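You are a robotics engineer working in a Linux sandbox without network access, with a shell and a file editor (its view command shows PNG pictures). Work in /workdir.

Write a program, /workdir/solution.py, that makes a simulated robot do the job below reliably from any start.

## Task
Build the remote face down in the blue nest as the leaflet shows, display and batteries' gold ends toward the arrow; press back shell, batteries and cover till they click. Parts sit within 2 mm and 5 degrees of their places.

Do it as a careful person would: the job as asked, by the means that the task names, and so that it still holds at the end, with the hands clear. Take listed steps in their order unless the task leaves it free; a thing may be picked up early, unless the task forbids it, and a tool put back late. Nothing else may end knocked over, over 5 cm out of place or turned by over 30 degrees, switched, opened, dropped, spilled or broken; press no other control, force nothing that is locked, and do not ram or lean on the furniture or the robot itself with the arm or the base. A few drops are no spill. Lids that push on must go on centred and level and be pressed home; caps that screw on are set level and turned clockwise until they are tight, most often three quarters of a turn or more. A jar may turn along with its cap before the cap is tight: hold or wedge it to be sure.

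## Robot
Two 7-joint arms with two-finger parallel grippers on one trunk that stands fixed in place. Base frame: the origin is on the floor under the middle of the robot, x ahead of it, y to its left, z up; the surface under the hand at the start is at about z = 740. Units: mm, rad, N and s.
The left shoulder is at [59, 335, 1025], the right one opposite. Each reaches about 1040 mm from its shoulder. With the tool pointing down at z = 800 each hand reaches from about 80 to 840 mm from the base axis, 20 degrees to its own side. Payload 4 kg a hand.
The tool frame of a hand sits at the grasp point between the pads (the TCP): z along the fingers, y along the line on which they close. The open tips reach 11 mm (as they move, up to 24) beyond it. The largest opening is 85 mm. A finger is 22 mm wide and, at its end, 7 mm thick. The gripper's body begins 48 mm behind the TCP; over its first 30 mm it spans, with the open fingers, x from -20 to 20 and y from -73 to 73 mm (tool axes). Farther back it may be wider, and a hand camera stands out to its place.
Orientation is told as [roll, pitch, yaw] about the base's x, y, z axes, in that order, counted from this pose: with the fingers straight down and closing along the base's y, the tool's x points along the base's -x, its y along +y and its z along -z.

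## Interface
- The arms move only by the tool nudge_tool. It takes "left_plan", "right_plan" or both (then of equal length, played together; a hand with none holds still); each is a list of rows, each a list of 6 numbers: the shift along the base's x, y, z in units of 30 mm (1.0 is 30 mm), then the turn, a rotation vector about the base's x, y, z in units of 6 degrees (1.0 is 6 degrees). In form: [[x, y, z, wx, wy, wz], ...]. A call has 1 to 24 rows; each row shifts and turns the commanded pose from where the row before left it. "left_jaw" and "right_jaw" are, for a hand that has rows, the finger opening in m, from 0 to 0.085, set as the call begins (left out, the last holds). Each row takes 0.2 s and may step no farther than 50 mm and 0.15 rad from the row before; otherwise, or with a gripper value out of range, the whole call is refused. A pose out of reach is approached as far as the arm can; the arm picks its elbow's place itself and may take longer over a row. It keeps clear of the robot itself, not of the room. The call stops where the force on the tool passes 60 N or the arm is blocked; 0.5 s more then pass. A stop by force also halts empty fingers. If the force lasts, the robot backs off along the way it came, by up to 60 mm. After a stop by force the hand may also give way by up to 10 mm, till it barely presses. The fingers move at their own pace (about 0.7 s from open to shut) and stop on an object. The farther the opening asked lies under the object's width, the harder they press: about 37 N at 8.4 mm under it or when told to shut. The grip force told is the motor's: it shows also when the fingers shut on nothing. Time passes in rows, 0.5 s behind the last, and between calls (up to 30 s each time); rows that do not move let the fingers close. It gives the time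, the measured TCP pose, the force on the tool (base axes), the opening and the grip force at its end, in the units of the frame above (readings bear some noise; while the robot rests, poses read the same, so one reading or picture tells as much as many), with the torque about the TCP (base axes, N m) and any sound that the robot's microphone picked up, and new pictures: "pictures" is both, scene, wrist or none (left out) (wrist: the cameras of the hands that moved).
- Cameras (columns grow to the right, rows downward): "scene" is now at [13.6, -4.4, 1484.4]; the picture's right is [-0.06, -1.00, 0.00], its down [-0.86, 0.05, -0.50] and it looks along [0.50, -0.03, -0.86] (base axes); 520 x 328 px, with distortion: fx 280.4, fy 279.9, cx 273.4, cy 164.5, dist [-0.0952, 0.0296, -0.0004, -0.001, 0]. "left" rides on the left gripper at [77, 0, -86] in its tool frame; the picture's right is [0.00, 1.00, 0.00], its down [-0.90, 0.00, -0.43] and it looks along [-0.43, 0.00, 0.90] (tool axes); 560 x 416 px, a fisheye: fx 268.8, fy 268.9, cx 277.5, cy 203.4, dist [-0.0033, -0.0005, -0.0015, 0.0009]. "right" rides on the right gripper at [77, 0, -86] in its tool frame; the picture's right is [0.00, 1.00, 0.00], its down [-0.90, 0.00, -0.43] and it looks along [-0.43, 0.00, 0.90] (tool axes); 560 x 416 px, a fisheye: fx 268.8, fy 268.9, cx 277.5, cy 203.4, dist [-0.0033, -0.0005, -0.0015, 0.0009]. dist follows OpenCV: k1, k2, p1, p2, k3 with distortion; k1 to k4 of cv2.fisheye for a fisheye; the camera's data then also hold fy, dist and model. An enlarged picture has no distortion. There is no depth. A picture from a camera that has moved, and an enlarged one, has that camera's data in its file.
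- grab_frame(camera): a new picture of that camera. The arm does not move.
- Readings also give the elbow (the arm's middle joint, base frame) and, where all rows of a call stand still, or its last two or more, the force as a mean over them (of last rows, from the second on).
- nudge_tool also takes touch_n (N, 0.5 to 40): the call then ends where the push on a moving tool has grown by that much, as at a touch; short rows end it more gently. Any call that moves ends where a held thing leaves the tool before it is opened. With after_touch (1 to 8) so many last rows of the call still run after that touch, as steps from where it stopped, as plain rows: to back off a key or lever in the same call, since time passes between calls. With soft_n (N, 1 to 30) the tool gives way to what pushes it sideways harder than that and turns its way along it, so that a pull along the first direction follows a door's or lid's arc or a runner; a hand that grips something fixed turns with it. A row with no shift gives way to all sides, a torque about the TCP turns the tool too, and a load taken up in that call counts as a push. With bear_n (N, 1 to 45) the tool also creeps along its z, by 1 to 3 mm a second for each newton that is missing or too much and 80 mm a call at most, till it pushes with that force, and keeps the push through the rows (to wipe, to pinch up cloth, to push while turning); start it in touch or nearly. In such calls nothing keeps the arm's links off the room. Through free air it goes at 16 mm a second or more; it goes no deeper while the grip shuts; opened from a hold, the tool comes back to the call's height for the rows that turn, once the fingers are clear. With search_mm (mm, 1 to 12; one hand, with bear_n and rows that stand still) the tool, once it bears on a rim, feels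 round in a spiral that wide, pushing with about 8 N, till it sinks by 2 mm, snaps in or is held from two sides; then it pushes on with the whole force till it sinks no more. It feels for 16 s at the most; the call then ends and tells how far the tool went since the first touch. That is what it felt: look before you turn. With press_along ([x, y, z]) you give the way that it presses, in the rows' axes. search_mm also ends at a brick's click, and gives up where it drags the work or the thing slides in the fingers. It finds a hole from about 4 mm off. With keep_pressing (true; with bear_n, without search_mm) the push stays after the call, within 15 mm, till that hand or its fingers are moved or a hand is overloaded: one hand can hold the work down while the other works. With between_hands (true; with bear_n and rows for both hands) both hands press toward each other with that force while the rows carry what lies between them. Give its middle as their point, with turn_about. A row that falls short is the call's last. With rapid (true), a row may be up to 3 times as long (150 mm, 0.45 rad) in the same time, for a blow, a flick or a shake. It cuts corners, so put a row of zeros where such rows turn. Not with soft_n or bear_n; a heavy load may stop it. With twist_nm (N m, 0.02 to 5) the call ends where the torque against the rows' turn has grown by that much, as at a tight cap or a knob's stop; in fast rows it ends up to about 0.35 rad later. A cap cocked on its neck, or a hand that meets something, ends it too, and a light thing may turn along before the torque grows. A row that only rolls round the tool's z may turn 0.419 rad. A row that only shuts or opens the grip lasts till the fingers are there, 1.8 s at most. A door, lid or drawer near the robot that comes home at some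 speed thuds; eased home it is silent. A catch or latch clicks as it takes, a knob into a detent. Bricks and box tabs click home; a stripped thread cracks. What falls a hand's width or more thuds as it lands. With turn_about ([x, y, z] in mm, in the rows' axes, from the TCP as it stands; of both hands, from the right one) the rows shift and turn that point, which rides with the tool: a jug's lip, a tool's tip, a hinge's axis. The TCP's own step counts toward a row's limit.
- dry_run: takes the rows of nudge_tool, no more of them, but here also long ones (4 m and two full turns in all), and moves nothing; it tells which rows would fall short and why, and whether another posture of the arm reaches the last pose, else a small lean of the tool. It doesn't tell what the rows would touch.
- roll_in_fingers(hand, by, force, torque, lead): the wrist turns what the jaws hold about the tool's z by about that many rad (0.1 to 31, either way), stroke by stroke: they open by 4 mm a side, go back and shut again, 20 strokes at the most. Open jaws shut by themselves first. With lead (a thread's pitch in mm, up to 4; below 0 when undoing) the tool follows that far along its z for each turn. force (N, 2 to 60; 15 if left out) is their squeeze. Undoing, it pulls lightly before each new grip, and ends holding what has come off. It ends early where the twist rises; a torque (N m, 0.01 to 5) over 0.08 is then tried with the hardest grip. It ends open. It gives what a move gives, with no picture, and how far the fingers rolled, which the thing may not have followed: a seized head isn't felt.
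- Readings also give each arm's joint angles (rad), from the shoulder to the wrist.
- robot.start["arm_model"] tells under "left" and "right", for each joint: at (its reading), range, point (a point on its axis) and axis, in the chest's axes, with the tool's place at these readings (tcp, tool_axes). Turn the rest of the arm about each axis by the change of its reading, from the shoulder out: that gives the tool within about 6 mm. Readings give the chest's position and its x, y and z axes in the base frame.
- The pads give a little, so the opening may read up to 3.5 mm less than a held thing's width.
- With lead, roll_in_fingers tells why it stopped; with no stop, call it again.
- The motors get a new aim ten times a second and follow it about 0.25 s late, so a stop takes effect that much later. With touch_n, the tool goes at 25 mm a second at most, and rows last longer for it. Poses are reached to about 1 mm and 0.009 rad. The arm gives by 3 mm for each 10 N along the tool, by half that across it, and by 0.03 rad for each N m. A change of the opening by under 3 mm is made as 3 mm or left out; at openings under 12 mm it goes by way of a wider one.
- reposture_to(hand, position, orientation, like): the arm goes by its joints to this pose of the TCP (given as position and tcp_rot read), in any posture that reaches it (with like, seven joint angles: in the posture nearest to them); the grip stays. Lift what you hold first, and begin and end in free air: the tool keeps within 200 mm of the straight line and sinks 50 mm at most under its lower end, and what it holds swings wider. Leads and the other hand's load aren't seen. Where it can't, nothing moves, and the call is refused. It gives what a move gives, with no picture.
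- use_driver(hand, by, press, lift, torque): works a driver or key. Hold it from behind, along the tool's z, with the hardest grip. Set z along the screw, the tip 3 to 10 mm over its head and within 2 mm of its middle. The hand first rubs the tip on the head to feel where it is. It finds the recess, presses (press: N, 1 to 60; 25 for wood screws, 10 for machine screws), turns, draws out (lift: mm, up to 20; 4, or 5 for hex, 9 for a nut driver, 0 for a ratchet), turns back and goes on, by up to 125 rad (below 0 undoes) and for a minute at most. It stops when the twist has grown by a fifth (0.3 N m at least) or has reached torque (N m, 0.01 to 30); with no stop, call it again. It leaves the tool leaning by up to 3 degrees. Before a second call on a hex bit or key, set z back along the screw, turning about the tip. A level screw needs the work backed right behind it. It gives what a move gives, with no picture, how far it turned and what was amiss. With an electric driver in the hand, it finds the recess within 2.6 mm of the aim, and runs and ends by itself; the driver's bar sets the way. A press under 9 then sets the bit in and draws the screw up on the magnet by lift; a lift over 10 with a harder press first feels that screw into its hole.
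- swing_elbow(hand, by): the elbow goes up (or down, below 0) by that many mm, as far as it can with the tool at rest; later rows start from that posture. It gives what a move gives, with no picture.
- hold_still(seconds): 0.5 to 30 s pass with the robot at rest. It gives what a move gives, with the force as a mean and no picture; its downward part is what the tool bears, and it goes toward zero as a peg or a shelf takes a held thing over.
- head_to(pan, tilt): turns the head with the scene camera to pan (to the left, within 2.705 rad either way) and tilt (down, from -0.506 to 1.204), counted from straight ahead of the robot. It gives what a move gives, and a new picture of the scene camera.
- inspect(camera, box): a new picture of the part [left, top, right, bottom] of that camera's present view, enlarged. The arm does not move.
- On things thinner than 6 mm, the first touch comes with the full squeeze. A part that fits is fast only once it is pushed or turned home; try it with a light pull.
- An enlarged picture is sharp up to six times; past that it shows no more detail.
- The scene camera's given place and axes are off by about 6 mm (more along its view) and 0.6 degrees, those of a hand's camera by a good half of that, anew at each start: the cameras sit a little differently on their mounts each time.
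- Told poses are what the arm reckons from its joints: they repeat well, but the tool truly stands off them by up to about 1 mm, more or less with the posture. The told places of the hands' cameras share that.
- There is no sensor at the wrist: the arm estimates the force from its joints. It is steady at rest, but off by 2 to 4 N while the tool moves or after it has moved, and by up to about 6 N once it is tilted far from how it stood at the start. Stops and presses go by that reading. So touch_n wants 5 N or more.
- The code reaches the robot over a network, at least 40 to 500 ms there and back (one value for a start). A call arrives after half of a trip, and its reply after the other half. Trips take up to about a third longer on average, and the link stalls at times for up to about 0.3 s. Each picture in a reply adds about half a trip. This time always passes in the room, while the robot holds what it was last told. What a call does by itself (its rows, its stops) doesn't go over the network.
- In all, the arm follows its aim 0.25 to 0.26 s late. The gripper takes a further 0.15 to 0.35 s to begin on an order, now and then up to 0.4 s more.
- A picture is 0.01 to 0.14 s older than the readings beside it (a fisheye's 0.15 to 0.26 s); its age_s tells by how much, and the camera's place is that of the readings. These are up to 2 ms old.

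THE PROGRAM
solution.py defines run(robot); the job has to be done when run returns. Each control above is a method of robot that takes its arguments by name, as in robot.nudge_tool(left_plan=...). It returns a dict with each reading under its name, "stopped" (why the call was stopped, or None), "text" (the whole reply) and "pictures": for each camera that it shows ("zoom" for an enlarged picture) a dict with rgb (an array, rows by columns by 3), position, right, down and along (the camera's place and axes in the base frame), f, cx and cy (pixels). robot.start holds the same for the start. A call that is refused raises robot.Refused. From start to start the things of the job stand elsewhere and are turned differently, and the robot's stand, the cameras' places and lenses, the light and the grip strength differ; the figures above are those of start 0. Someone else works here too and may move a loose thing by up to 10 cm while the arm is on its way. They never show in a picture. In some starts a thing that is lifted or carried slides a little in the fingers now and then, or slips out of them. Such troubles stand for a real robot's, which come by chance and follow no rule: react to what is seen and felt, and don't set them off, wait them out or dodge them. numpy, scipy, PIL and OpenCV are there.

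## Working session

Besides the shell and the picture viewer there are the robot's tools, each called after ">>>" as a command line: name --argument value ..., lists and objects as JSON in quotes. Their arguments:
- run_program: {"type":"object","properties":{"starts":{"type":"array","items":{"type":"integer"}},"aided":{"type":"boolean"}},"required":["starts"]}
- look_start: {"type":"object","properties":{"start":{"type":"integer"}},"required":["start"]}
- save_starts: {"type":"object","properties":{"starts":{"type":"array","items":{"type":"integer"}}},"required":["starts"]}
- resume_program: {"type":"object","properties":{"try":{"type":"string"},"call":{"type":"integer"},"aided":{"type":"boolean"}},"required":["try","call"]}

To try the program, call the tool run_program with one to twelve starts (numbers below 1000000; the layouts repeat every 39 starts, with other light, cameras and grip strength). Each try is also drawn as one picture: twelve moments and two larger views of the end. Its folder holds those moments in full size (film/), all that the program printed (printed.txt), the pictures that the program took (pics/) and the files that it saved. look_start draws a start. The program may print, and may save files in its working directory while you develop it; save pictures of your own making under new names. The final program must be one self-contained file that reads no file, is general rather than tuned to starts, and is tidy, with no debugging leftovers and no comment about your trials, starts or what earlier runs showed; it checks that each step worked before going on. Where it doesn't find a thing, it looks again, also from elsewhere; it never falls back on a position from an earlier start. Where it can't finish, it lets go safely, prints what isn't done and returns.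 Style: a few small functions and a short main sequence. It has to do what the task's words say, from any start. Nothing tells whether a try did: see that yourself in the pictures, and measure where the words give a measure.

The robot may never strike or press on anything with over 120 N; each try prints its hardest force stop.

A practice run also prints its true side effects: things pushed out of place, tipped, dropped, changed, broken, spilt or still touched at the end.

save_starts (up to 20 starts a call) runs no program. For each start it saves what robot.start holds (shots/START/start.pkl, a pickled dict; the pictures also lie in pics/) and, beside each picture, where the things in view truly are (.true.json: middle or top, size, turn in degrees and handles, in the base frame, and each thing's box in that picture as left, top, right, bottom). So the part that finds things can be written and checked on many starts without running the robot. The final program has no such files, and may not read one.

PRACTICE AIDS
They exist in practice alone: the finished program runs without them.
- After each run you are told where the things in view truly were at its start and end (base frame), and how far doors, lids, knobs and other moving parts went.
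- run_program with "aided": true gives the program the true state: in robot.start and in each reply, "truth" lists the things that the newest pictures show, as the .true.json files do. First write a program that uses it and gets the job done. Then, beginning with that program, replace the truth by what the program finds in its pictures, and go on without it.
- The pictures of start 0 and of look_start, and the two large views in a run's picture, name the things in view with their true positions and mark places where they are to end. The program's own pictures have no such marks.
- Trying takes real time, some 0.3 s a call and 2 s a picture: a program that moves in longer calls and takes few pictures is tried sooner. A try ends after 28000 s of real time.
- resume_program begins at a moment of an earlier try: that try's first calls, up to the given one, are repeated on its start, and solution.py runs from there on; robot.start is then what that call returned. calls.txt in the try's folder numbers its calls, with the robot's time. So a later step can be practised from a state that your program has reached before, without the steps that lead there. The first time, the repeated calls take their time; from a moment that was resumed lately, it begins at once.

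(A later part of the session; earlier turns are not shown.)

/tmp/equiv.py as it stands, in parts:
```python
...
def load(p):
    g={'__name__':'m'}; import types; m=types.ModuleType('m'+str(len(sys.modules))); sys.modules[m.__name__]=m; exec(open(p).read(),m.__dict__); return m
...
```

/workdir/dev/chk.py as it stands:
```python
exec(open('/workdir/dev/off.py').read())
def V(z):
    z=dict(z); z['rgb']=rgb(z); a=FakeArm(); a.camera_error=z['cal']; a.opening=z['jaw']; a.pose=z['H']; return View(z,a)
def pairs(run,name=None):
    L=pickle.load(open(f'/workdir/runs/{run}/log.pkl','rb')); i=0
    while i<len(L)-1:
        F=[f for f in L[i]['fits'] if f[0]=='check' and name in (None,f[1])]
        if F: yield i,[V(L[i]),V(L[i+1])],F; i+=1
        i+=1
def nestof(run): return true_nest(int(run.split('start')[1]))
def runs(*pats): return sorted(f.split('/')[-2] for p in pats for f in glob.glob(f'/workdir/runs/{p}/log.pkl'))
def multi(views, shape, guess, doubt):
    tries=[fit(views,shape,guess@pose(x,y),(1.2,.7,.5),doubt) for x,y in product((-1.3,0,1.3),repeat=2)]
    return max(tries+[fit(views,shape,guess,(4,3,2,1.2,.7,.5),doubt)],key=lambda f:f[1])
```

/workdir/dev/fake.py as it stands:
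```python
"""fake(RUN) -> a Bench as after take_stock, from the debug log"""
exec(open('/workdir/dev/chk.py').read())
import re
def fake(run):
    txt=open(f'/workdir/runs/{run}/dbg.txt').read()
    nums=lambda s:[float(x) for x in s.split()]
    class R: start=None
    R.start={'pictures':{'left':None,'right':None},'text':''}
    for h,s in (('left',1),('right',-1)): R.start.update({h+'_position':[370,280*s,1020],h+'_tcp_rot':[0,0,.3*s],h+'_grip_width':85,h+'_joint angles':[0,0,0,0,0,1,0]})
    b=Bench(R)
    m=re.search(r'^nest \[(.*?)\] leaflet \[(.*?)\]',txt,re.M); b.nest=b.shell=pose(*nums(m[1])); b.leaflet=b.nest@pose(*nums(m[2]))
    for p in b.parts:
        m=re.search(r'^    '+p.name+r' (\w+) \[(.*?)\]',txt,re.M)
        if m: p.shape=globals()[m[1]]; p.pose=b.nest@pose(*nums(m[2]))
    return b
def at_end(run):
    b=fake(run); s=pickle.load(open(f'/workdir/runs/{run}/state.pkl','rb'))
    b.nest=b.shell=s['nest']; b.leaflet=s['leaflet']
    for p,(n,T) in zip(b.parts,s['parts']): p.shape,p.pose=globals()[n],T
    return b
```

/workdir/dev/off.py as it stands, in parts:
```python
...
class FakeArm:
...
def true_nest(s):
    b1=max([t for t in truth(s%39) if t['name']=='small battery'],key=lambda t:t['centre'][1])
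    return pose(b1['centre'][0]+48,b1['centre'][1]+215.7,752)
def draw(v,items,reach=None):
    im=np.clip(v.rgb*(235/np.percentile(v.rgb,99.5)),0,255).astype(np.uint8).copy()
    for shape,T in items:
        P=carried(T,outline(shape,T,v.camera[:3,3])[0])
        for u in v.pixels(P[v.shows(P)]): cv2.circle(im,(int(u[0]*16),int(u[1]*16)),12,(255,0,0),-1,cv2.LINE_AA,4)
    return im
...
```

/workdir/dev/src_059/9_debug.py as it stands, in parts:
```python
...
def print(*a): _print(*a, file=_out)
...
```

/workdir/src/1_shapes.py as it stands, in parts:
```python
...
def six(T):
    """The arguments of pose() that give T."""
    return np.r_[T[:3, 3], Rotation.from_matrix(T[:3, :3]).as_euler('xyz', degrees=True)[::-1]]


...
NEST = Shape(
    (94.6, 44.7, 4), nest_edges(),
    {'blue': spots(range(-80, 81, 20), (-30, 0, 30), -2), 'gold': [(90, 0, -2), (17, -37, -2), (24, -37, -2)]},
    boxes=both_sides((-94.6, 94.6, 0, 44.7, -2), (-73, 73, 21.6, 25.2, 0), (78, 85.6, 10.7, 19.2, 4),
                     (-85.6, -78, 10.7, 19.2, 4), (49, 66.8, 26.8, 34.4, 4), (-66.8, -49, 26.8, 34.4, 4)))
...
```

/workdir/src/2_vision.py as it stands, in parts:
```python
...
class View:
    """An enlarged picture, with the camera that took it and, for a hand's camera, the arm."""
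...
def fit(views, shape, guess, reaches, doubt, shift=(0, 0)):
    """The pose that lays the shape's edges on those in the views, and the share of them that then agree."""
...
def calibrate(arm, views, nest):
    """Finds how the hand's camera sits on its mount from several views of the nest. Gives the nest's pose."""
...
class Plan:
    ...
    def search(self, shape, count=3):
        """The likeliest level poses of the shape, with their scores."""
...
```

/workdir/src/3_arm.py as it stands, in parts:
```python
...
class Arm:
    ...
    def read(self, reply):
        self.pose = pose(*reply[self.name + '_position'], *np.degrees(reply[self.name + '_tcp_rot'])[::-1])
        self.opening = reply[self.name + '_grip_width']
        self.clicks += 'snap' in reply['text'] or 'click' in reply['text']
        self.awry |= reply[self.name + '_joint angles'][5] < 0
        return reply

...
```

```bash
cd /workdir && grep -n -v "fit drift" runs/060_start133/dbg.txt | sed -n '/pick display/,/pick back/p' | grep -v "follow_shell.* -2\.[0-9] " | cut -c1-175 | head -210
```

```text
237:pick display ('left', array([-14. ,   0. ,  23.8, 180. ,   0. ,   0. ]), 38, np.float64(2.9))
238:      fit pick DISPLAY [79] q0.95 [-75.1  74.7 -10.7 -28.2   1.7   3.7] d [ 2.1 -0.3  0.  -0.1  0.  -0. ]
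239:      mv l t1202 [-87.3  79.4  13.1 151.9  -1.6  -3.9] miss [ 0.2 -0.3  0.4] F [0.1, -2.0, 1.9] w 44.4 0.0   
240:      mv l t1204 [-87.   79.8  13.8 151.6  -1.6  -3.9] miss  F [-1.6, -0.7, 3.0] w 38.0 18.5   
241:insert  
242:      fit measure_grip DISPLAY [80] q0.92 [45.9 -2.5 26.1 -0.8  0.  -0.2] d [ 1.1 -2.  -0.  -0.7  0.1 -0. ]
243:      fit measure_grip DISPLAY [80] q0.92 [45.9 -2.5 26.  -0.8  0.1 -0.4] d [ 1.  -2.1 -0.1 -0.6  0.1 -0.2]
245:      fit measure_grip DISPLAY [81] q0.90 [47.2 -2.6 12.1 -0.4  0.1  0.1] d [-0.3  0.1  0.2  0.   0.3 -0.1]
246:      fit measure_grip DISPLAY [81] q0.89 [47.4 -2.6 12.3 -0.4 -0.1 -0.1] d [-0.1  0.1  0.4  0.1  0.1 -0.2]
248:      mv l t1214 [  33.6   -1.3   27.5 -179.9    0.2   -0.4] miss [ 0.8 -0.1  6. ] F [-2.1, -1.7, 0.5] w 38.0 19.2 stopped in row 6 (left hand): the force on the tool chan
249:      mv l t1216 [  32.1   -1.1   28.4 -179.9    0.6   -0.1] miss  F [-2.2, -2.7, 1.4] w 43.2 0.0   
250:locate display 
252:      fit follow_shell RIM [82, 83] q1.00 [ 1.6 -3.7 -0.1 -0.  -0.   0. ] d [ 0.5 -0.5 -0.   0.2  0.   0. ]
253:      fit check DISPLAY [82, 83] q0.89 [46.8 -3.4  0.7 -0.  -0.1  0.1] d [-0.6 -0.4 -0.   0.4 -0.1  0.2]
255:      => display DISPLAY [45.3 -0.1  0.7  0.  -0.1  0.1] off [-0.3  0.3 -0.   0.  -0.1  0.1]
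256:locate keypad 
257:      fit check KEYPAD [84, 85] q1.00 [-166.  -112.   -11.7   -0.1   -0.2   -0.3] d [-1.2 -0.6  0.3 -0.2 -0.2 -0.3]
258:      => keypad KEYPAD [-166.  -112.   -11.7   -0.1   -0.2   -0.3] 
259:pick keypad ('left', array([ 0.,  0., 23., -0.,  0., -0.]), 42.5, np.float64(0.0))
260:      fit pick KEYPAD [86] q1.00 [-164.9 -109.6  -11.7   -0.1   -0.2   -0.3] d [ 1.1  2.4  0.  -0.  -0.   0. ]
261:      mv l t1238 [-165.  -109.4    9.9   -0.1   -0.1   -0.2] miss [-0.   0.1 -0.7] F [-1.9, -2.5, 0.9] w 49.2 0.0   
262:      mv l t1240 [-164.5 -108.9   11.1   -0.1   -0.1   -0.1] miss  F [-1.2, -0.7, 3.3] w 41.2 9.1   
263:insert  
264:      fit measure_grip KEYPAD [87] q0.98 [-13.2   1.9  25.2  -0.3  -0.4   0.5] d [ 0.   2.2  0.1 -0.  -0.3  0.4]
265:      fit measure_grip KEYPAD [87] q0.98 [-13.5   2.   25.5  -0.1  -0.3   0.9] d [-0.2  2.3  0.4  0.1 -0.2  0.8]
267:      fit measure_grip KEYPAD [88] q0.96 [-12.6  -0.2  10.   -0.2  -0.5   0.2] d [ 0.1 -0.  -0.  -0.   0.1  0.2]
268:      fit measure_grip KEYPAD [88] q0.96 [-12.5  -0.2   9.9  -0.2  -0.5   0.3] d [ 0.2  0.  -0.2 -0.  -0.   0.4]
270:      mv l t1249 [-12.4  -1.6  27.3   0.1   0.2  -0.3] miss [ 0.6 -0.1  8.4] F [-0.1, -0.1, 2.0] w 41.2 8.1 stopped in row 5 (left hand): the force on the tool changed by 
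271:      mv l t1252 [-13.4  -1.6  27.6   0.1   0.2  -0.8] miss  F [-0.7, -0.6, 2.0] w 47.6 0.0   
272:locate keypad 
274:      fit follow_shell RIM [89, 90] q1.00 [-0.3  0.6 -0.4  0.  -0.2 -0. ] d [ 0.   0.3 -0.1  0.  -0.  -0. ]
275:      fit check KEYPAD [89, 90] q0.91 [-13.6   0.6  -1.3  -0.4  -0.7  -0. ] d [-0.2  0.1 -0.5 -0.4 -0.5 -0. ]
277:      => keypad KEYPAD [-13.2  -0.1  -1.   -0.3  -0.6   0. ] off [-0.3  0.1 -0.1 -0.4 -0.6  0. ]
278:locate infrared window 
279:      fit check WINDOW [91, 92] q0.99 [  -2.  -264.5   -7.3   -8.1   -0.1   -0.9] d [ 0.  -0.4  1.1 -2.3 -1.3 -0.7]
280:      => infrared window WINDOW [  -2.  -264.5   -7.3   -8.1   -0.1   -0.9] 
281:pick infrared window ('left', array([  1.4,  -0. ,  31. ,  -0. , -12. ,   0. ]), 18, np.float64(0.6))
282:      fit pick WINDOW [93] q0.95 [  -2.8 -262.7   -7.4   -8.2   -0.1   -0.9] d [-1.   1.6 -0.  -0.   0.  -0. ]
283:      mv l t1282 [  -1.5 -262.7   22.7   -8.1  -12.1   -0.9] miss [-0.1 -0.2 -0.3] F [-2.0, -2.0, 0.6] w 24.4 0.0   
284:      mv l t1284 [  -1.6 -262.7   22.7   -8.1  -12.1   -0.9] miss  F [-2.0, -2.0, 0.7] w 18.0 18.6   
285:insert  
286:      fit measure_grip WINDOW [94] q0.95 [72.   0.2 27.3 -0.2  0.   0.3] d [-0.4  0.   0.  -0.2  0.   0. ]
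287:      fit measure_grip WINDOW [94] q0.95 [71.9  0.2 27.4 -0.6  0.2  0.3] d [-0.5  0.   0.1 -0.5  0.2  0. ]
289:      fit measure_grip WINDOW [95] q0.95 [72.   0.4 12.2 -0.   0.   0. ] d [-0.8  0.  -0.1 -0.1 -0.   0. ]
290:      fit measure_grip WINDOW [95] q0.95 [72.   0.4 12.1 -0.3 -0.1  0. ] d [-0.8  0.  -0.1 -0.5 -0.2  0. ]
292:      mv l t1296 [ 75.3   1.   34.6   0.2 -11.9   0. ] miss [ 0.7 -0.1  5.1] F [-0.6, -2.7, 0.4] w 18.0 18.7 stopped in row 4 (left hand): the force on the tool changed by
293:      mv l t1300 [ 75.2   0.8  34.7   0.2 -11.9   0. ] miss [ 0.6 -0.3  5.2] F [-2.7, -3.0, 1.3] w 18.0 18.7 stopped in row 4 (left hand): the force on the tool changed by
294:      mv l t1304 [ 76.1   1.2  34.9   0.2 -12.1  -0.2] miss [0.9 0.1 5.4] F [-1.9, -2.1, 0.7] w 18.0 18.6 stopped in row 4 (left hand): the force on the tool changed by as
295:      mv l t1308 [ 73.7   0.8  35.    0.4 -12.1  -0.2] miss [-0.3 -0.3  5.5] F [-2.6, -3.6, 1.6] w 18.0 19.0 stopped in row 4 (left hand): the force on the tool changed by
296:      mv l t1312 [ 75.3   1.9  34.7   0.6 -11.8  -0. ] miss [0.7 0.1 5.2] F [-2.8, -2.4, 0.7] w 18.0 19.2 stopped in row 4 (left hand): the force on the tool changed by as
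297:      mv l t1317 [ 75.2   0.2  34.6   0.1 -12.    0. ] miss [ 0.6 -0.2  5.1] F [-2.0, -2.9, 1.1] w 18.0 18.9 stopped in row 4 (left hand): the force on the tool changed by
298:      mv l t1321 [ 75.    1.9  35.    0.6 -11.9  -0. ] miss [-0.2  0.1  5.5] F [-1.4, -3.2, 0.3] w 18.0 18.8 stopped in row 4 (left hand): the force on the tool changed by
299:      mv l t1325 [ 75.3   0.8  34.5   0.1 -11.9   0. ] miss [0.1 0.4 5. ] F [-1.8, -2.5, 2.7] w 18.0 18.2 stopped in row 4 (left hand): the force on the tool changed by as
300:      mv l t1329 [ 74.3   1.3  34.6   0.1 -12.2   0. ] miss [ 0.3 -0.5  5.1] F [-1.2, -2.8, -0.9] w 18.0 18.7 stopped in row 4 (left hand): the force on the tool changed b
301:      mv l t1333 [ 74.6   0.7  34.8   0.3 -11.9   0. ] miss [0.6 0.3 5.3] F [-1.6, -2.6, 1.4] w 18.0 18.4 stopped in row 4 (left hand): the force on the tool changed by as
302:      mv l t1338 [ 76.6   1.1  35.    0.3 -12.    0. ] miss [ 0.8 -0.   5.5] F [-3.0, -3.6, 1.5] w 18.0 19.0 stopped in row 4 (left hand): the force on the tool changed by
303:      mv l t1342 [ 73.7   0.9  34.7   0.2 -12.2   0. ] miss [ 0.3 -0.2  5.2] F [-1.1, -3.2, 1.8] w 18.0 18.4 stopped in row 4 (left hand): the force on the tool changed by
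304:      mv l t1346 [ 77.    1.7  34.4   0.3 -11.9  -0.1] miss [ 1.2 -0.1  4.9] F [-2.5, -2.8, 6.2] w 18.0 18.4   
305:      mv l t1350 [ 76.2   0.5  35.    0.2 -11.7   0. ] miss [0.4 0.1 5.5] F [-2.0, -2.0, 1.5] w 18.0 18.9 stopped in row 4 (left hand): the force on the tool changed by as
306:      mv l t1354 [ 73.8   1.2  34.5   0.2 -12.5  -0. ] miss [ 0.4 -0.6  5. ] F [-2.5, -1.8, 6.9] w 18.0 18.7   
307:      mv l t1358 [ 74.2   0.1  34.8   0.2 -11.7   0. ] miss [ 0.8 -0.3  5.3] F [-1.8, -2.4, 0.6] w 18.0 18.6 stopped in row 4 (left hand): the force on the tool changed by
308:Setback: the infrared window did not go into its slot
309:set_aside infrared window 
310:      mv l t1367 [-162.  -111.6   18.5    0.3  -12.    -0.1] miss [ 0.3 -0.2  3.4] F [-4.7, -1.9, 1.5] w 18.0 18.7 stopped in row 13 (left hand): the force on the tool cha
311:      mv l t1369 [-162.1 -111.4   18.4    0.3  -12.    -0.1] miss  F [-3.0, -3.7, 0.9] w 23.2 0.0   
312:locate infrared window 
313:      fit check WINDOW [96, 97] q0.93 [-165.  -110.8  -11.6    1.2   -0.1    1.7] d [-0.2  0.6  0.4  1.1 -0.1  1.7]
314:      => infrared window WINDOW [-165.  -110.8  -11.6    1.2   -0.1    1.7] 
315:pick infrared window ('left', array([  0. ,   0. ,  29.9, 180. ,   0. ,   0. ]), 18, np.float64(0.0))
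316:      fit pick WINDOW [98] q0.28 [-166.6 -110.8  -11.6    1.    -0.1    1.7] d [-1.6  0.   0.  -0.2 -0.  -0. ]
317:Setback: the infrared window has moved
318:locate infrared window 
319:      fit check WINDOW [99, 100] q0.97 [-163.  -113.3  -12.2    0.1   -2.4    0.2] d [ 1.9 -2.5 -0.5 -1.  -2.3 -1.4]
320:      => infrared window WINDOW [-163.  -113.3  -12.2    0.1   -2.4    0.2] 
321:pick infrared window ('left', array([-1.4, -0. , 31. , -0. , 12. , -0. ]), 18, np.float64(2.2))
322:      fit pick WINDOW [101] q0.36 [-162.9 -113.4  -12.1    0.1   -2.4    0.2] d [ 0.1 -0.1  0.   0.   0.   0. ]
323:      mv l t1401 [-165.1 -113.2   16.6   -0.2    9.7    0.4] miss [ 0.5  0.3 -0.1] F [-1.5, -3.3, 1.3] w 24.4 0.1   
324:      mv l t1403 [-165.  -113.2   16.8   -0.2    9.7    0.3] miss  F [-1.5, -3.3, 1.3] w 18.0 18.1   
325:insert  
326:      fit measure_grip WINDOW [102] q1.00 [  72.8   -0.4   27.7 -180.     0.2   -0.1] d [-0.3 -0.   0.   0.   0.  -0. ]
327:      fit measure_grip WINDOW [102] q1.00 [ 73.   -0.4  27.9 179.9   1.1  -0.1] d [-0.5  0.   0.2 -0.1  1.   0. ]
329:      fit measure_grip WINDOW [103] q0.57 [ 73.    0.2  13.2 179.9   0.2  -0.1] d [-0.5  0.   0.  -0.1  0.   0. ]
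330:      fit measure_grip WINDOW [103] q0.80 [ 72.9   0.2  13.3 177.7   0.9  -0.1] d [-0.5  0.   0.1 -2.3  0.7  0. ]
332:      mv l t1420 [  73.    -0.2   33.7 -178.    11.4   -0.1] miss [ 0.4 -0.4  4.8] F [-0.7, -3.1, 1.1] w 18.0 18.3 stopped in row 4 (left hand): the force on the tool chan
333:      mv l t1424 [  72.7   -0.2   33.6 -178.    11.2    0.2] miss [ 0.1 -0.4  4.7] F [-1.7, -2.2, 0.3] w 18.0 18.4 stopped in row 4 (left hand): the force on the tool chan
334:      mv l t1429 [  73.2   -0.3   33.7 -178.1   11.7   -0.2] miss [ 0.  -0.5  4.8] F [-2.1, -2.2, 2.4] w 18.0 18.2 stopped in row 4 (left hand): the force on the tool chan
335:      mv l t1433 [  72.4    0.7   33.6 -177.9   11.1    0.3] miss [0.4 0.5 4.7] F [-1.4, -2.7, 1.8] w 18.0 18.1 stopped in row 4 (left hand): the force on the tool changed
336:      mv l t1437 [  73.     0.3   33.8 -178.1   11.2   -0.2] miss [ 0.4 -0.6  4.9] F [-0.7, -2.4, 2.2] w 18.0 18.2 stopped in row 4 (left hand): the force on the tool chan
337:      mv l t1441 [  72.6    0.    33.5 -177.9   11.7    0.3] miss [0.  0.5 4.6] F [-1.0, -1.3, 1.6] w 18.0 18.4 stopped in row 4 (left hand): the force on the tool changed
338:      mv l t1445 [  73.4    1.    33.7 -178.1   11.2   -0.2] miss [0.2 0.1 4.8] F [-1.3, -2.1, 1.2] w 18.0 18.2 stopped in row 3 (left hand): the force on the tool changed
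339:      mv l t1449 [  72.7   -0.6   33.7 -178.    11.2    0.3] miss [-0.5 -0.1  4.8] F [-1.7, -2.7, 2.4] w 18.0 18.7 stopped in row 3 (left hand): the force on the tool chan
340:      mv l t1453 [  72.3    0.9   33.8 -178.1   11.8   -0.1] miss [0.3 0.  4.9] F [-1.8, -2.6, 1.5] w 18.0 17.8 stopped in row 4 (left hand): the force on the tool changed
341:      mv l t1457 [  72.    -0.8   33.7 -178.1   11.    -0.1] miss [ 0.  -0.3  4.8] F [-2.8, -3.5, 2.0] w 18.0 18.6 stopped in row 4 (left hand): the force on the tool chan
342:      mv l t1461 [  73.4    0.3   33.7 -178.    11.5    0.4] miss [-0.4  0.1  4.8] F [-2.1, -2.3, 0.8] w 18.0 18.4 stopped in row 3 (left hand): the force on the tool chan
343:      mv l t1465 [  71.7   -0.5   33.5 -178.    11.3    0. ] miss [ 0.3 -0.7  4.6] F [-2.2, -4.1, 1.5] w 18.0 18.4 stopped in row 4 (left hand): the force on the tool chan
344:      mv l t1469 [  74.3    0.7   33.7 -177.9   11.3    0. ] miss [ 0.5 -0.2  4.8] F [-3.1, -1.8, 0.8] w 18.0 18.7 stopped in row 4 (left hand): the force on the tool chan
345:      mv l t1474 [  74.9   -1.1   30.8 -178.    11.4    0. ] miss [ 1.1 -0.6  1.9] F [-0.9, -1.5, 2.5] w 18.0 18.3 stopped in row 4 (left hand): the force on the tool chan
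346:      mv l t1475 [  74.5   -0.2   31.5 -178.    11.7    0. ] miss [0.7 0.3 0.7] F [0.9, -1.8, 0.9] w 18.0 18.2   
347:      mv l t1477 [  74.    -1.3   31.2 -178.1   11.5    0.2] miss  F [2.0, -1.9, -0.2] w 22.8 0.1   
348:locate infrared window 
350:      fit follow_shell RIM [104, 105] q0.96 [-1.1 -1.8 -0.3  0.3 -0.1  0. ] d [-0.5  0.3 -0.2  0.2 -0.   0. ]
353:      fit check WINDOW [104, 105] q1.00 [  70.8   -1.4    2.  -179.3    0.4   -0.2] d [ 1.2  1.5 -0.   0.6  0.4 -0.2]
355:      => infrared window WINDOW [  71.6    0.7    1.9 -179.3    0.3   -0.2] off [ 0.3 -0.1 -0.1  0.4  0.3 -0.2]
356:locate circuit board 
357:      fit check BOARD [106, 107] q0.90 [-102.9  289.8   -8.7   71.2   -1.6   -4.4] d [-0.5  0.8 -0.1 -0.7 -0.1  0. ]
358:      => circuit board BOARD [-102.9  289.8   -8.7   71.2   -1.6   -4.4] 
360:      fit follow_shell RIM [108, 109] q0.97 [-1.2 -1.9 -0.2  0.3 -0.2  0. ] d [ 0.   0.1 -0.2  0.  -0.  -0. ]
361:      fit check DISPLAY [108, 109] q0.91 [42.1 -0.6  2.4  2.5 -0.6  0.1] d [-3.2 -0.5  1.8  2.5 -0.6  0. ]
365:      fit check KEYPAD [110, 111] q0.91 [-14.6  -2.1  -0.9   0.1  -0.3  -0.2] d [-1.4 -2.1  0.   0.4  0.3 -0.2]
368:      fit follow_shell RIM [112, 113] q0.97 [ 1.1 -3.1 -0.3  0.2 -0.   0. ] d [-0.1 -0.1 -0.1  0.   0.   0. ]
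369:      fit check WINDOW [112, 113] q0.94 [  73.5   -2.6    2.2 -179.4    0.4   -0.3] d [-1.8  3.3  0.2 -0.1  0.1 -0.1]
371:locate display 
373:      fit follow_shell RIM [114, 115] q0.97 [ 1.2 -3.3 -0.3  0.2 -0.   0. ] d [ 0.  -0.  -0.1  0.   0.   0. ]
374:      fit check DISPLAY [114, 115] q0.90 [44.8 -1.7  2.   2.7 -0.2  0.3] d [ 1.6 -3.3 -0.3  0.1  0.3  0.2]
376:      => display DISPLAY [43.2  1.6  2.2  2.7 -0.1  0.3] off [-1.9  1.4  1.5  2.4 -0.1  0.3]
377:slide display 
378:      mv l t1524 [  43.6    1.3   30.6 -179.7    0.2    0. ] miss [ 0.4 -0.3  7.6] F [-1.0, -3.7, 1.0] w 0.0 24.2 stopped in row 7 (left hand): the force on the tool chang
379:      mv l t1527 [ 45.5   0.6  30.7 177.9   0.1  -0.1] miss [0.  0.7 2.6] F [-3.2, -0.4, 5.8] w 0.0 23.7   
380:locate display 
382:      fit follow_shell RIM [116, 117] q0.96 [-0.6 -2.  -0.1  0.2 -0.1  0. ] d [ 0.8 -0.1 -0.1 -0.1 -0.   0. ]
385:      fit check DISPLAY [116, 117] q0.92 [43.1 -1.   2.5  0.7 -0.6  0.1] d [-1.9 -1.2  1.8  0.4 -0.6  0.1]
387:      => display DISPLAY [44.   1.   2.4  0.6 -0.4  0.1] off [-1.8  0.9  1.7  0.5 -0.4  0.1]
388:slide display 
389:      mv l t1546 [44.6  0.5 30.   0.3  0.2  0. ] miss [ 0.5 -0.4  6.9] F [-2.2, -1.7, 1.7] w 0.0 25.4 stopped in row 7 (left hand): the force on the tool changed by as muc
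390:      mv l t1549 [45.9  0.5 29.7 -0.7  0.1  0.1] miss [-0.5  0.8  2.2] F [-5.9, -2.3, 6.1] w 0.0 23.4   
391:locate display 
393:      fit follow_shell RIM [118, 119] q0.94 [-0.1  1.1 -0.2  0.1 -0.2 -0. ] d [-0.   0.2 -0.  -0.  -0.   0. ]
396:      fit check DISPLAY [118, 119] q0.97 [45.1  2.4  1.1  1.2 -1.1  2.2] d [-0.7  2.3  0.4  1.  -1.1  2.2]
398:      => display DISPLAY [45.5  1.6  1.2  1.2 -0.9  2.2] off [-0.3  1.3  0.5  1.1 -0.9  2.2]
399:locate circuit board 
400:      fit check BOARD [120, 121] q0.96 [-102.2  287.2   -8.7   71.2   -1.9   -3.7] d [-2.3 -1.5 -0.1 -0.1 -0.2  0.6]
401:      => circuit board BOARD [-102.2  287.2   -8.7   71.2   -1.9   -3.7] 
403:      fit follow_shell RIM [122, 123] q0.97 [ 1.7 -3.  -0.2  0.   0.   0. ] d [-0.1  0.  -0.1 -0.   0.   0. ]
404:      fit check DISPLAY [122, 123] q0.93 [47.  -1.8  1.1  1.2 -0.3  2.8] d [ 1.5 -3.4 -0.  -0.1  0.6  0.6]
407:      fit follow_shell RIM [124, 125] q0.97 [ 1.8 -3.1 -0.2  0.1 -0.   0. ] d [ 0.  -0.1 -0.  -0.   0.   0. ]
408:      fit check KEYPAD [124, 125] q0.95 [-11.3  -3.2  -0.9  -0.1  -0.5   0.3] d [ 2.4 -3.3 -0.  -0.2 -0.3  0.5]
411:      fit follow_shell RIM [126, 127] q0.96 [ 3.6 -1.3  0.   0.1 -0.   0. ] d [ 0.1  0.  -0.   0.1  0.  -0. ]
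412:      fit check WINDOW [126, 127] q0.64 [ 71.1   0.5   2.5 179.4   0.9  -0.6] d [ 0.8  0.   0.1 -1.3  0.6 -0.4]
413:      fit check WINDOW [126, 127] q0.76 [  77.    -1.     1.5 -179.5    4.     0.7] d [-0.1 -0.   0.4  0.4  1.7  0.1]
414:      fit check FALLEN_WINDOW [126, 127] q0.46 [  79.3   -0.8    7.7 -173.2   -0.2    0. ] d [-0.4 -0.2  0.2  4.7 -0.   0. ]
416:pick circuit board ('left', array([ 4.6,  0. , 29. , -0. ,  0. ,  0. ]), 8, np.float64(-0.3))
417:      fit pick BOARD [128] q0.94 [-102.8  288.5   -8.7   71.2   -1.9   -3.8] d [ 1.1  1.   0.   0.   0.  -0. ]
418:      mv l t1595 [-103.6  292.5   19.6   71.3   -1.7   -3.7] miss [-0.2 -0.  -0. ] F [-1.9, -2.5, 0.5] w 13.6 0.1   
419:      mv l t1597 [-103.5  292.5   19.9   71.3   -1.7   -3.7] miss  F [-1.9, -2.4, 0.7] w 8.0 33.7   
420:insert  
421:      fit measure_grip BOARD [129] q0.95 [-0.8  1.5 30.7  0.3 -0.1 -0.3] d [-0.7  1.6 -0.1  0.1  0.2 -0. ]
422:      fit measure_grip BOARD [129] q0.94 [-0.7  1.6 30.6  0.5 -0.1 -0.7] d [-0.7  1.7 -0.3  0.2  0.2 -0.5]
424:      fit measure_grip BOARD [130] q0.91 [-0.7  1.3 16.7 -0.1  1.   0.2] d [0.2 0.3 0.1 0.1 1.  0.1]
425:      fit measure_grip BOARD [130] q0.89 [-0.8  1.5 17.   0.1  1.1  0.9] d [0.1 0.4 0.5 0.3 1.2 0.8]
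427:      mv l t1608 [ 3.7 -0.8 34.3 -0.1 -1.  -0.2] miss [-0.   0.   4.1] F [-0.8, -1.3, 1.4] w 8.0 33.6 stopped in row 6 (left hand): the force on the tool changed by as muc
428:      mv l t1610 [ 3.7 -0.9 34.3 -0.1 -0.9  0.3] miss  F [-0.2, -2.9, 0.3] w 12.4 0.0   
429:locate circuit board 
431:      fit follow_shell RIM [131, 132] q0.94 [-0.1  0.9 -0.3  0.1 -0.1 -0.1] d [-0.1 -0.  -0.1  0.  -0.   0. ]
434:      fit check BOARD [131, 132] q1.00 [-1.1  0.9  5.1  0.2 -0.2  1.9] d [-0.4 -0.2  0.1  0.1 -0.2  1.9]
436:      => circuit board BOARD [-0.7  0.2  5.3  0.3 -0.1  2. ] off [ 0.  -0.   0.3  0.1 -0.1  2. ]
437:locate back shell 
438:      fit check BACK [133, 134] q0.89 [  -1.  -136.7   -8.     0.    -0.1    0. ] d [-2.1 -0.8 -0.3  0.   0.2  0.1]
439:      => back shell BACK [  -1.  -136.7   -8.     0.    -0.1    0. ] 
441:      fit follow_shell RIM [135, 136] q0.94 [-0.   0.9 -0.2  0.1 -0.1 -0. ] d [ 0.  -0.  -0.1 -0.  -0.   0. ]
444:      fit check WINDOW [135, 136] q0.99 [ 72.8   1.2   1.9 180.    4.4   0.7] d [ 0.9 -0.6 -0.  -0.7  0.5  0. ]
447:      fit follow_shell RIM [137, 138] q0.96 [-0.6 -1.8  0.   0.1 -0.1  0. ] d [-0.   0.1 -0.1 -0.1 -0.   0. ]
448:      fit follow_shell RIM [137, 138] q0.95 [-0.7 -1.8 -0.   0.1 -0.3  0.6] d [-0.   0.  -2.  -0.  -1.6  0.6]
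449:      fit follow_shell RIM [137, 138] q0.95 [-0.7 -1.8 -0.   0.1 -0.3  0.6] d [-0.1  0.  -2.  -0.   1.3  0.6]
450:      fit check BOARD [137, 138] q0.96 [-1.7 -1.8  5.8  0.2 -0.5  2.2] d [-1.  -2.   0.6 -0.1 -0.5  0.2]
452:locate infrared window 
454:      fit follow_shell RIM [139, 140] q0.96 [-0.5 -1.7  0.   0.1 -0.1  0. ] d [ 0.   0.1 -0.2  0.  -0.  -0. ]
455:      fit check WINDOW [139, 140] q0.98 [ 72.1  -1.6   2.4 179.9   4.2   0.5] d [ 1.   2.1  0.5 -0.1 -0.1 -0.1]
457:      => infrared window WINDOW [ 72.8   0.4   2.1 179.9   4.    0.5] off [-0.3  0.   0.1 -0.2  4.   0.5]
458:locate back shell 
459:      fit check BACK [141, 142] q0.90 [   1.  -138.3   -7.9   -0.     0.3    0.6] d [ 1.9 -1.6  0.1 -0.   0.4  0.6]
460:      => back shell BACK [   1.  -138.3   -7.9   -0.     0.3    0.6] 
462:      fit follow_shell RIM [143, 144] q0.93 [ 3.5 -0.8  0.2  0.1 -0.  -0.1] d [ 0.1 -0.2  0.2  0.  -0.  -0. ]
465:      fit check WINDOW [143, 144] q0.69 [  71.9    1.4    2.1 -179.4    4.5    0.8] d [ 1.  -0.9  0.1  0.7  0.4  0.2]
466:      fit check WINDOW [143, 144] q0.77 [76.9 -0.5  1.3  0.7 -4.4 -0.9] d [ 0.2 -0.1 -0.  -0.4 -1.5 -0.5]
467:      fit check FALLEN_WINDOW [143, 144] q0.25 [78.8 -1.2  1.7 32.8  0.1  0.1] d [-0.   0.1 -0.3 -1.1  0.  -0. ]
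468:      fit check FALLEN_WINDOW [143, 144] q0.51 [  72.6   -0.7    8.3 -179.3    0.6    0.5] d [0.  0.  0.  0.2 0.3 0.2]
471:      fit follow_shell RIM [145, 146] q0.97 [ 3.6 -0.9  0.2  0.1 -0.  -0. ] d [-0.1 -0.   0.1  0.   0.  -0. ]
472:      fit check BOARD [145, 146] q0.99 [ 2.6 -1.   5.8  0.3 -0.2  1.7] d [ 3.5 -1.2  0.2  0.1  0.2 -0.5]
474:locate infrared window 
476:      fit follow_shell RIM [147, 148] q0.97 [ 1.7 -3.1 -0.5  0.1  0.   0. ] d [-0.2  0.1 -0.2 -0.   0.  -0. ]
477:      fit check WINDOW [147, 148] q0.81 [74.8 -3.1  2.1  0.7 -4.6 -0.7] d [ 1.  -3.6  0.  -0.  -0.3  0.1]
479:      => infrared window WINDOW [73.2  0.2  2.5  0.8 -4.6 -0.7] off [ 0.8 -0.1  0.5  0.7 -4.6 -0.7]
480:pick infrared window ('left', array([-1.4,  0. , 31. , -0. , 12. , -0. ]), 18, np.float64(2.5))
481:      fit pick WINDOW [149] q0.78 [73.1  1.6  2.5  0.7 -4.6 -0.7] d [-0.1  1.4  0.  -0.1  0.  -0. ]
482:      mv l t1683 [69.4  2.3 31.5  0.6  7.3 -0.8] miss [0.2 0.4 0.3] F [-0.9, -0.4, 3.8] w 24.0 0.2   
483:      mv l t1685 [69.3  0.5 32.5  0.5  7.2 -0.6] miss  F [-0.8, -3.8, 2.4] w 18.0 19.6   
484:insert  
485:      fit measure_grip WINDOW [150] q0.57 [ 73.2   0.1  27.5 179.9   0.1   0.1] d [-0.6  0.   0.  -0.   0.  -0. ]
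486:      fit measure_grip WINDOW [150] q0.77 [  73.5    0.1   27.6 -179.2    0.8    0.1] d [-0.9 -0.   0.1  0.9  0.7 -0. ]
488:      fit measure_grip WINDOW [151] q0.46 [  72.7    0.3   12.7 -179.7    0.4    0.2] d [-0.2 -0.   0.   0.   0.  -0. ]
489:      fit measure_grip WINDOW [151] q0.53 [  72.8    0.3   12.8 -179.7    1.     0.2] d [-0.3  0.   0.1  0.1  0.6 -0. ]
491:      mv l t1703 [ 73.    0.1  35.5 179.1  11.   -0.1] miss [ 0.1 -0.4  5.4] F [-1.3, -3.1, 2.7] w 18.0 20.0 stopped in row 4 (left hand): the force on the tool changed by
492:      mv l t1707 [ 72.9   0.2  35.4 179.5  11.2   0.3] miss [ 0.  -0.3  5.3] F [-0.6, -3.8, 2.4] w 18.0 19.0 stopped in row 4 (left hand): the force on the tool changed by
493:      mv l t1711 [ 73.5   0.4  35.5 179.   10.9  -0.1] miss [ 0.  -0.1  5.4] F [-3.6, -2.6, 0.8] w 18.0 19.5 stopped in row 4 (left hand): the force on the tool changed by
494:      mv l t1715 [ 73.    0.9  35.3 179.2  11.4   0.3] miss [0.7 0.4 5.2] F [-1.5, -1.7, 2.0] w 18.0 19.0 stopped in row 4 (left hand): the force on the tool changed by as
495:      mv l t1719 [ 73.    1.3  35.6 179.2  10.7  -0.2] miss [0.1 0.1 5.5] F [1.5, -2.0, 0.2] w 18.0 19.0 stopped in row 4 (left hand): the force on the tool changed by as 
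496:      mv l t1723 [ 72.9  -0.6  35.6 178.7  11.   -0.3] miss [ 0.  -0.4  5.5] F [0.5, -1.0, 1.4] w 18.0 19.3 stopped in row 4 (left hand): the force on the tool changed by 
497:      mv l t1727 [ 73.1   1.2  35.5 179.3  11.    0.2] miss [-0.4  0.   5.4] F [-1.5, -2.2, 1.1] w 18.0 19.2 stopped in row 4 (left hand): the force on the tool changed by
498:      mv l t1732 [ 73.9  -0.2  35.2 179.3  11.    0.2] miss [0.4 0.  5.1] F [0.5, -5.0, -0.3] w 18.0 19.7 stopped in row 4 (left hand): the force on the tool changed by as
499:      mv l t1736 [ 72.7   1.2  35.7 179.3  11.5  -0.2] miss [0.4 0.  5.6] F [0.3, -2.8, -1.8] w 18.0 19.3 stopped in row 4 (left hand): the force on the tool changed by as
500:      mv l t1740 [ 72.9  -0.2  35.6 179.2  11.3   0.3] miss [0.6 0.  5.5] F [0.8, -2.9, 0.1] w 18.0 18.8 stopped in row 4 (left hand): the force on the tool changed by as 
501:      mv l t1744 [ 73.4  -0.1  35.4 179.1  10.6  -0.1] miss [-0.7 -0.6  5.3] F [-0.5, -4.0, 1.1] w 18.0 19.2 stopped in row 4 (left hand): the force on the tool changed by
502:      mv l t1748 [ 72.8   0.7  35.8 179.3  11.4   0.3] miss [1.1 0.2 5.7] F [-0.3, -1.7, 0.8] w 18.0 19.8 stopped in row 4 (left hand): the force on the tool changed by as
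503:      mv l t1752 [ 73.1   1.1  35.3 179.2  10.9  -0.2] miss [-1.  -0.1  5.2] F [-2.1, -2.2, 0.6] w 18.0 19.3 stopped in row 4 (left hand): the force on the tool changed by
504:      mv l t1756 [ 74.7   0.3  35.3 178.8  10.9   0.4] miss [0.6 0.5 5.2] F [-1.3, -2.5, 0.5] w 18.0 19.7 stopped in row 4 (left hand): the force on the tool changed by as
505:      mv l t1760 [ 72.9   1.5  35.9 179.4  11.3   0. ] miss [1.2 0.3 5.8] F [0.7, -1.2, 0.1] w 18.0 18.9 stopped in row 4 (left hand): the force on the tool changed by as 
506:      mv l t1763 [ 72.6   0.6  38.2 179.1  11.    0. ] miss [0.9 0.8 1.6] F [5.3, -1.8, -1.0] w 18.0 19.7   
507:      mv l t1765 [ 73.    0.4  35.4 179.1  11.2   0. ] miss [1.3 0.6 5.3] F [-1.2, -2.0, 1.3] w 18.0 20.0 stopped in row 4 (left hand): the force on the tool changed by as
508:Setback: the infrared window did not go into its slot
509:set_aside infrared window 
```

```bash
cd /workdir && head -16 runs/060_start133/dbg.txt | cut -c1-250; for r in runs/0{57,58,59,60}_start*; do python - <<EOF
import re,numpy as np
t=open('$r/dbg.txt').read()
d=np.array([[float(x) for x in m.split()] for m in re.findall(r'fit drift NEST \[\d+, \d+\] q[0-9.]+ \[(.*?)\]',t)])
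m=re.search(r'^nest \[(.*?)\] leaflet \[.*?\] (.*)',t,re.M)
print('$r'[5:], ' '.join(m[1].split()[:4]), 'drift max', abs(d).max(0)[:4] if len(d) else None, 'rms', np.sqrt((d**2).mean(0))[:3].round(2) if len(d) else None, re.sub(r'array|\s+','',m[2]))
EOF
done
```

```text
take_stock  
      unfold left [ 400.  270. 1020.   10.   -0.    0.] [-0.323, 0.161, -0.574, 1.799, 0.094, 1.208, 2.698] None
      unfold right [ 400. -270. 1020.  -10.   -0.    0.] [-0.342, 0.161, -0.592, 1.801, 0.096, 1.206, 2.697] None
  survey  
  measure_nest  
nest [624.54 111.05 752.    -0.12   0.     0.  ] leaflet [156.5  32.6 -10.5   6.1   0.    0. ] [array([-2.02, -1.91,  3.9 ,  0.03, -0.68, -0.02]), array([ 3.23, -0.36,  4.24, -0.03, -0.01, -0.03])]
    front shell FRONT [ 45.1 184.3   1.2 -49.3  -0.   -1. ]
    display DISPLAY [ 48.6 215.4   1.    0.2   0.9   0.2]
    keypad KEYPAD [ -22.4  -22.3   -1.2 -105.7   -2.2    1.7]
    infrared window WINDOW [  -2.1 -264.1   -8.5   -5.9    1.2   -0.1]
    circuit board BOARD [-102.   290.1   -8.5   71.9   -1.4   -4.4]
    back shell BACK [   1.2 -135.9   -7.8   -0.    -0.3   -0.1]
    first battery BATTERY [ -46.5 -291.6    5.2   -0.1    0.1   -0.1]
    second battery BATTERY [ -46.4 -216.8    4.8    0.1    0.2   -0.1]
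    battery cover COVER [-185.1 -355.4  -11.2  161.3   -0.2    0. ]
locate front shell 
057_start101 624.85 -39.54 752. 0.38 drift max [0.4 0.5 0.6 0.1] rms [0.22 0.27 0.35] [([1.06,2.3,-2.31,-0.18,0.21,0.1]),([-2.73,-1.48,-5.51,0.02,0.42,-0.03])]
057_start110 674.68 109.98 752. 0.04 drift max [0.3 0.3 0.4 0.1] rms [0.18 0.14 0.18] [([1.12,-4.38,-4.63,0.31,0.37,0.29]),([1.83,-1.7,11.01,-0.21,0.2,-0.04])]
057_start78 675.74 59.1 752. -0.13 drift max None rms None [([2.23,-0.46,0.22,0.17,-0.16,0.4]),([-1.95,2.81,-7.59,0.63,0.33,0.06])]
057_start85 625.75 60.15 752. -0.29 drift max None rms None [([1.04,-1.75,-1.85,0.42,-0.22,0.06]),([-0.73,-0.99,1.78,0.54,0.15,-0.07])]
057_start86 624.39 60.54 752. 0.07 drift max [0.5 0.6 0.4 0. ] rms [0.36 0.45 0.24] [([0.62,1.72,5.28,-0.19,0.1,-0.39]),([0.52,0.31,-0.87,-0.22,-0.19,-0.32])]
057_start92 724.65 110.22 752. -0.34 drift max [0.4 0.7 0.5 0.3] rms [0.31 0.46 0.23] [([-1.33,-3.23,-2.97,0.11,-0.22,-0.07]),([-0.09,-1.23,-0.79,0.24,-0.15,-0.03])]
057_start94 624.9 110.34 752. -0.07 drift max [0.3 0.5 0.7 0.2] rms [0.22 0.21 0.34] [([-1.47,2.52,2.5,-0.33,-0.36,0.53]),([3.26,-2.06,2.67,-0.1,-0.06,-0.41])]
058_start117 674.9 59.48 752. 0.21 drift max [0.2 0.6 0.5 0.1] rms [0.14 0.33 0.32] [([0.54,-1.07,-0.84,-0.24,-0.28,0.21]),([-0.72,2.06,0.65,-0.28,-0.05,0.38])]
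058_start124 624.85 59.98 752. -0.33 drift max [0.4 0.4 0.4 0.3] rms [0.22 0.2  0.17] [([-0.4,-4.24,2.02,0.41,0.15,0.1]),([3.51,0.06,-1.18,0.4,-0.39,-0.2])]
058_start125 624.23 59.81 752. -0.11 drift max [0.7 0.5 0.3 0.1] rms [0.51 0.33 0.14] [([0.1,0.81,2.45,-0.03,0.16,0.33]),([4.76,-1.09,-2.96,0.58,0.38,-0.22])]
058_start69 624.95 59.92 752. 0.07 drift max [0.4 0.5 0.4 0.1] rms [0.22 0.39 0.19] [([-1.6,1.92,0.22,-0.,0.04,0.55]),([2.76,3.11,1.76,0.12,-0.29,-0.08])]
058_start74 625.36 159.75 752. -0.27 drift max [0.3 0.3 0.4 0.1] rms [0.1  0.24 0.21] [([-1.55,-0.48,-6.41,0.03,0.25,0.29]),([1.68,-0.42,3.01,0.24,-0.02,-0.02])]
058_start77 624.36 59.78 752. 0.17 drift max [0.7 0.7 0.7 0.3] rms [0.51 0.39 0.27] [([-0.37,0.37,5.3,0.02,0.09,-0.05]),([2.77,2.07,-6.53,-0.23,0.01,-0.19])]
058_start89 625.46 59.29 752. 0.01 drift max [0.8 0.7 0.9 0.5] rms [0.44 0.29 0.34] [([-5.2,0.95,1.45,-0.07,0.11,0.39]),([0.45,1.04,-2.97,0.38,-0.06,-0.25])]
059_start108 624.46 60.53 752. 0.19 drift max [1.2 0.4 0.6 0.1] rms [0.92 0.18 0.3 ] [([0.05,0.58,-1.3,0.05,0.31,0.38]),([-1.53,-2.23,-4.24,-0.34,0.39,-0.14])]
059_start52 675.21 60.14 752. -0.15 drift max [0.4 0.8 0.5 0.2] rms [0.17 0.62 0.24] [([4.06,-0.59,-1.46,0.07,0.07,0.22]),([-0.76,1.74,-3.56,0.63,0.04,-0.03])]
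059_start54 675.02 10.04 752. -0.17 drift max [0.5 0.4 0.5 0.2] rms [0.3  0.27 0.25] [([0.19,2.79,9.47,0.14,-0.06,-0.06]),([-0.,1.14,-4.15,-0.03,-0.03,0.31])]
059_start56 625. -39.97 752. 0.02 drift max [0.4 0.7 0.7 0.2] rms [0.3  0.38 0.37] [([-2.47,3.07,-0.58,0.32,0.07,-0.58]),([-5.68,4.28,3.95,-0.33,0.66,0.08])]
059_start57 675.34 110.19 752. -0.16 drift max [0.4 0.4 0.5 0.1] rms [0.22 0.22 0.22] [([2.1,-0.88,5.07,-0.05,-0.1,0.16]),([-0.19,1.1,8.35,-0.09,-0.34,-0.04])]
059_start58 675.36 9.89 752. -0.02 drift max [1.  0.3 0.4 0.1] rms [0.68 0.17 0.2 ] [([3.48,0.44,3.26,-0.07,0.23,0.2]),([-2.36,0.21,3.07,-0.13,0.,-0.47])]
059_start59 725.03 60.08 752. -0.11 drift max [0.4 0.5 0.7 0.2] rms [0.17 0.28 0.25] [([-0.13,5.28,-2.69,0.44,-0.1,-0.03]),([-0.72,-0.33,3.17,0.03,0.44,-0.21])]
060_start131 724.43 109.95 752. -0.05 drift max [0.8 0.5 0.6 0.3] rms [0.42 0.21 0.29] [([4.59,-1.92,4.88,0.26,-0.11,0.09]),([-0.53,-3.77,3.37,-0.05,0.18,0.02])]
060_start133 624.54 111.05 752. -0.12 drift max [3.3 3.3 0.5 0.1] rms [1.37 2.1  0.2 ] [([-2.02,-1.91,3.9,0.03,-0.68,-0.02]),([3.23,-0.36,4.24,-0.03,-0.01,-0.03])]
060_start140 624.59 -40.59 752. -0.22 drift max [0.5 0.4 0.5 0.2] rms [0.27 0.25 0.27] [([-2.26,-1.43,0.48,0.43,-0.4,0.2]),([0.48,1.64,0.46,0.01,0.02,-0.18])]
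060_start149 674.66 110.38 752. -0. drift max [0.6 0.4 0.5 0.1] rms [0.36 0.22 0.19] [([-2.71,-0.2,2.59,-0.11,0.12,0.07]),([1.7,-0.66,-1.41,0.1,0.16,-0.34])]
060_start156 675.03 60.16 752. 0.14 drift max None rms None [([3.62,1.21,1.27,0.12,-0.13,-0.27]),([-0.16,0.37,-2.3,-0.26,0.14,0.26])]
060_start163 624.99 60.53 752. -0.13 drift max [0.4 0.5 0.3 0.1] rms [0.24 0.29 0.19] [([-0.45,2.04,-3.24,0.41,-0.05,-0.09]),([-0.38,2.98,-6.49,0.02,-0.24,-0.01])]
060_start164 624.68 59.94 752. -0.02 drift max [0.3 0.3 0.2 0.2] rms [0.27 0.19 0.17] [([-2.99,1.58,3.75,0.12,-0.02,-0.03]),([-5.17,-1.21,-0.35,0.25,-0.73,0.12])]
```

```bash
cd /workdir && cat > /tmp/cal.py <<'EOF'
exec(open('/workdir/dev/fake.py').read())
run='060_start133'
L=pickle.load(open(f'/workdir/runs/{run}/log.pkl','rb'))
print([(i,z['hand'],z['tag']) for i,z in enumerate(L[:20])])
b=fake(run); ims=[]
for hand in ('left','right'):
    a=FakeArm(); vs=[]
    for z in L:
        if 'measure_nest' in z['tag'] and z['hand']==hand:
            a.pose,a.opening=z['H'],z['jaw']; vs.append(View(dict(z,rgb=rgb(z)),a))
    nest=true_nest(133)
    for v in vs:
        T,q=fit([v], NEST, nest, (10, 6, 3, 1.5, 0.8), (9, 9, 5, 5, 1, 1)); print(hand,six(inv(nest)@T),round(q,2))
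    N=calibrate(a,vs,nest); print(six(inv(nest)@N),six(a.camera_error))
    for v in vs:
        T,q=fit([v], NEST, N, (0.5,), [0.01]*6); print('   ',round(q,2))
        ims.append(draw(v,[(NEST,N)]))
mos(ims,5,400) if False else None
cv2.imwrite('/tmp/m.png',np.vstack([np.hstack([cv2.resize(i,(380,380)) for i in (ims+[0*ims[0]]*3)[k:k+5]]) for k in (0,5)])[...,::-1])
EOF
python /tmp/cal.py
```

```text
[(0, 'left', 'take_stock survey'), (1, 'left', 'take_stock survey'), (2, 'left', 'take_stock survey'), (3, 'left', 'take_stock survey'), (4, 'right', 'take_stock survey'), (5, 'right', 'take_stock survey'), (6, 'right', 'take_stock survey'), (7, 'right', 'take_stock survey'), (8, 'left', 'take_stock measure_nest'), (9, 'left', 'take_stock measure_nest'), (10, 'left', 'take_stock measure_nest'), (11, 'left', 'take_stock measure_nest'), (12, 'left', 'take_stock measure_nest'), (13, 'right', 'take_stock measure_nest'), (14, 'right', 'take_stock measure_nest'), (15, 'right', 'take_stock measure_nest'), (16, 'right', 'take_stock measure_nest'), (17, 'right', 'take_stock measure_nest'), (18, 'left', 'start locate front'), (19, 'left', 'start locate front')]
left [-1.96  6.99  4.72  0.19 -0.03  0.4 ] 0.94
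left [-1.79  5.98  4.51  0.21 -0.04  0.46] 0.91
left [-4.95 -1.8   4.26  0.2   0.29  0.04] 0.94
left [ 2.88 -5.63  4.36  0.12 -0.13 -0.43] 0.93
left [ 6.35  2.42  4.34  0.17 -0.7  -0.51] 0.9
[ 0.74  0.35  0.   -0.3   0.    0.  ] [-4.41 -0.92  4.45  0.23 -0.61 -0.06]
    0.94
    0.91
    0.92
    0.93
    0.88
right [-3.44 -3.08  5.02 -0.21 -0.28 -1.3 ] 0.86
right [-1.69 -3.14  3.45 -0.11  0.2  -0.25] 0.81
right [-3.78  1.64  3.72 -0.1  -0.11 -0.31] 0.9
right [ 0.89  4.11  4.11 -0.16 -0.21  0.01] 0.93
right [ 2.86 -0.47  4.04 -0.11 -0.11 -0.08] 0.88
[-0.08  0.67  0.   -0.14  0.    0.  ] [ 3.26 -0.31  4.29 -0.01 -0.02 -0.01]
    0.91
    0.8
    0.91
    0.93
    0.88
```

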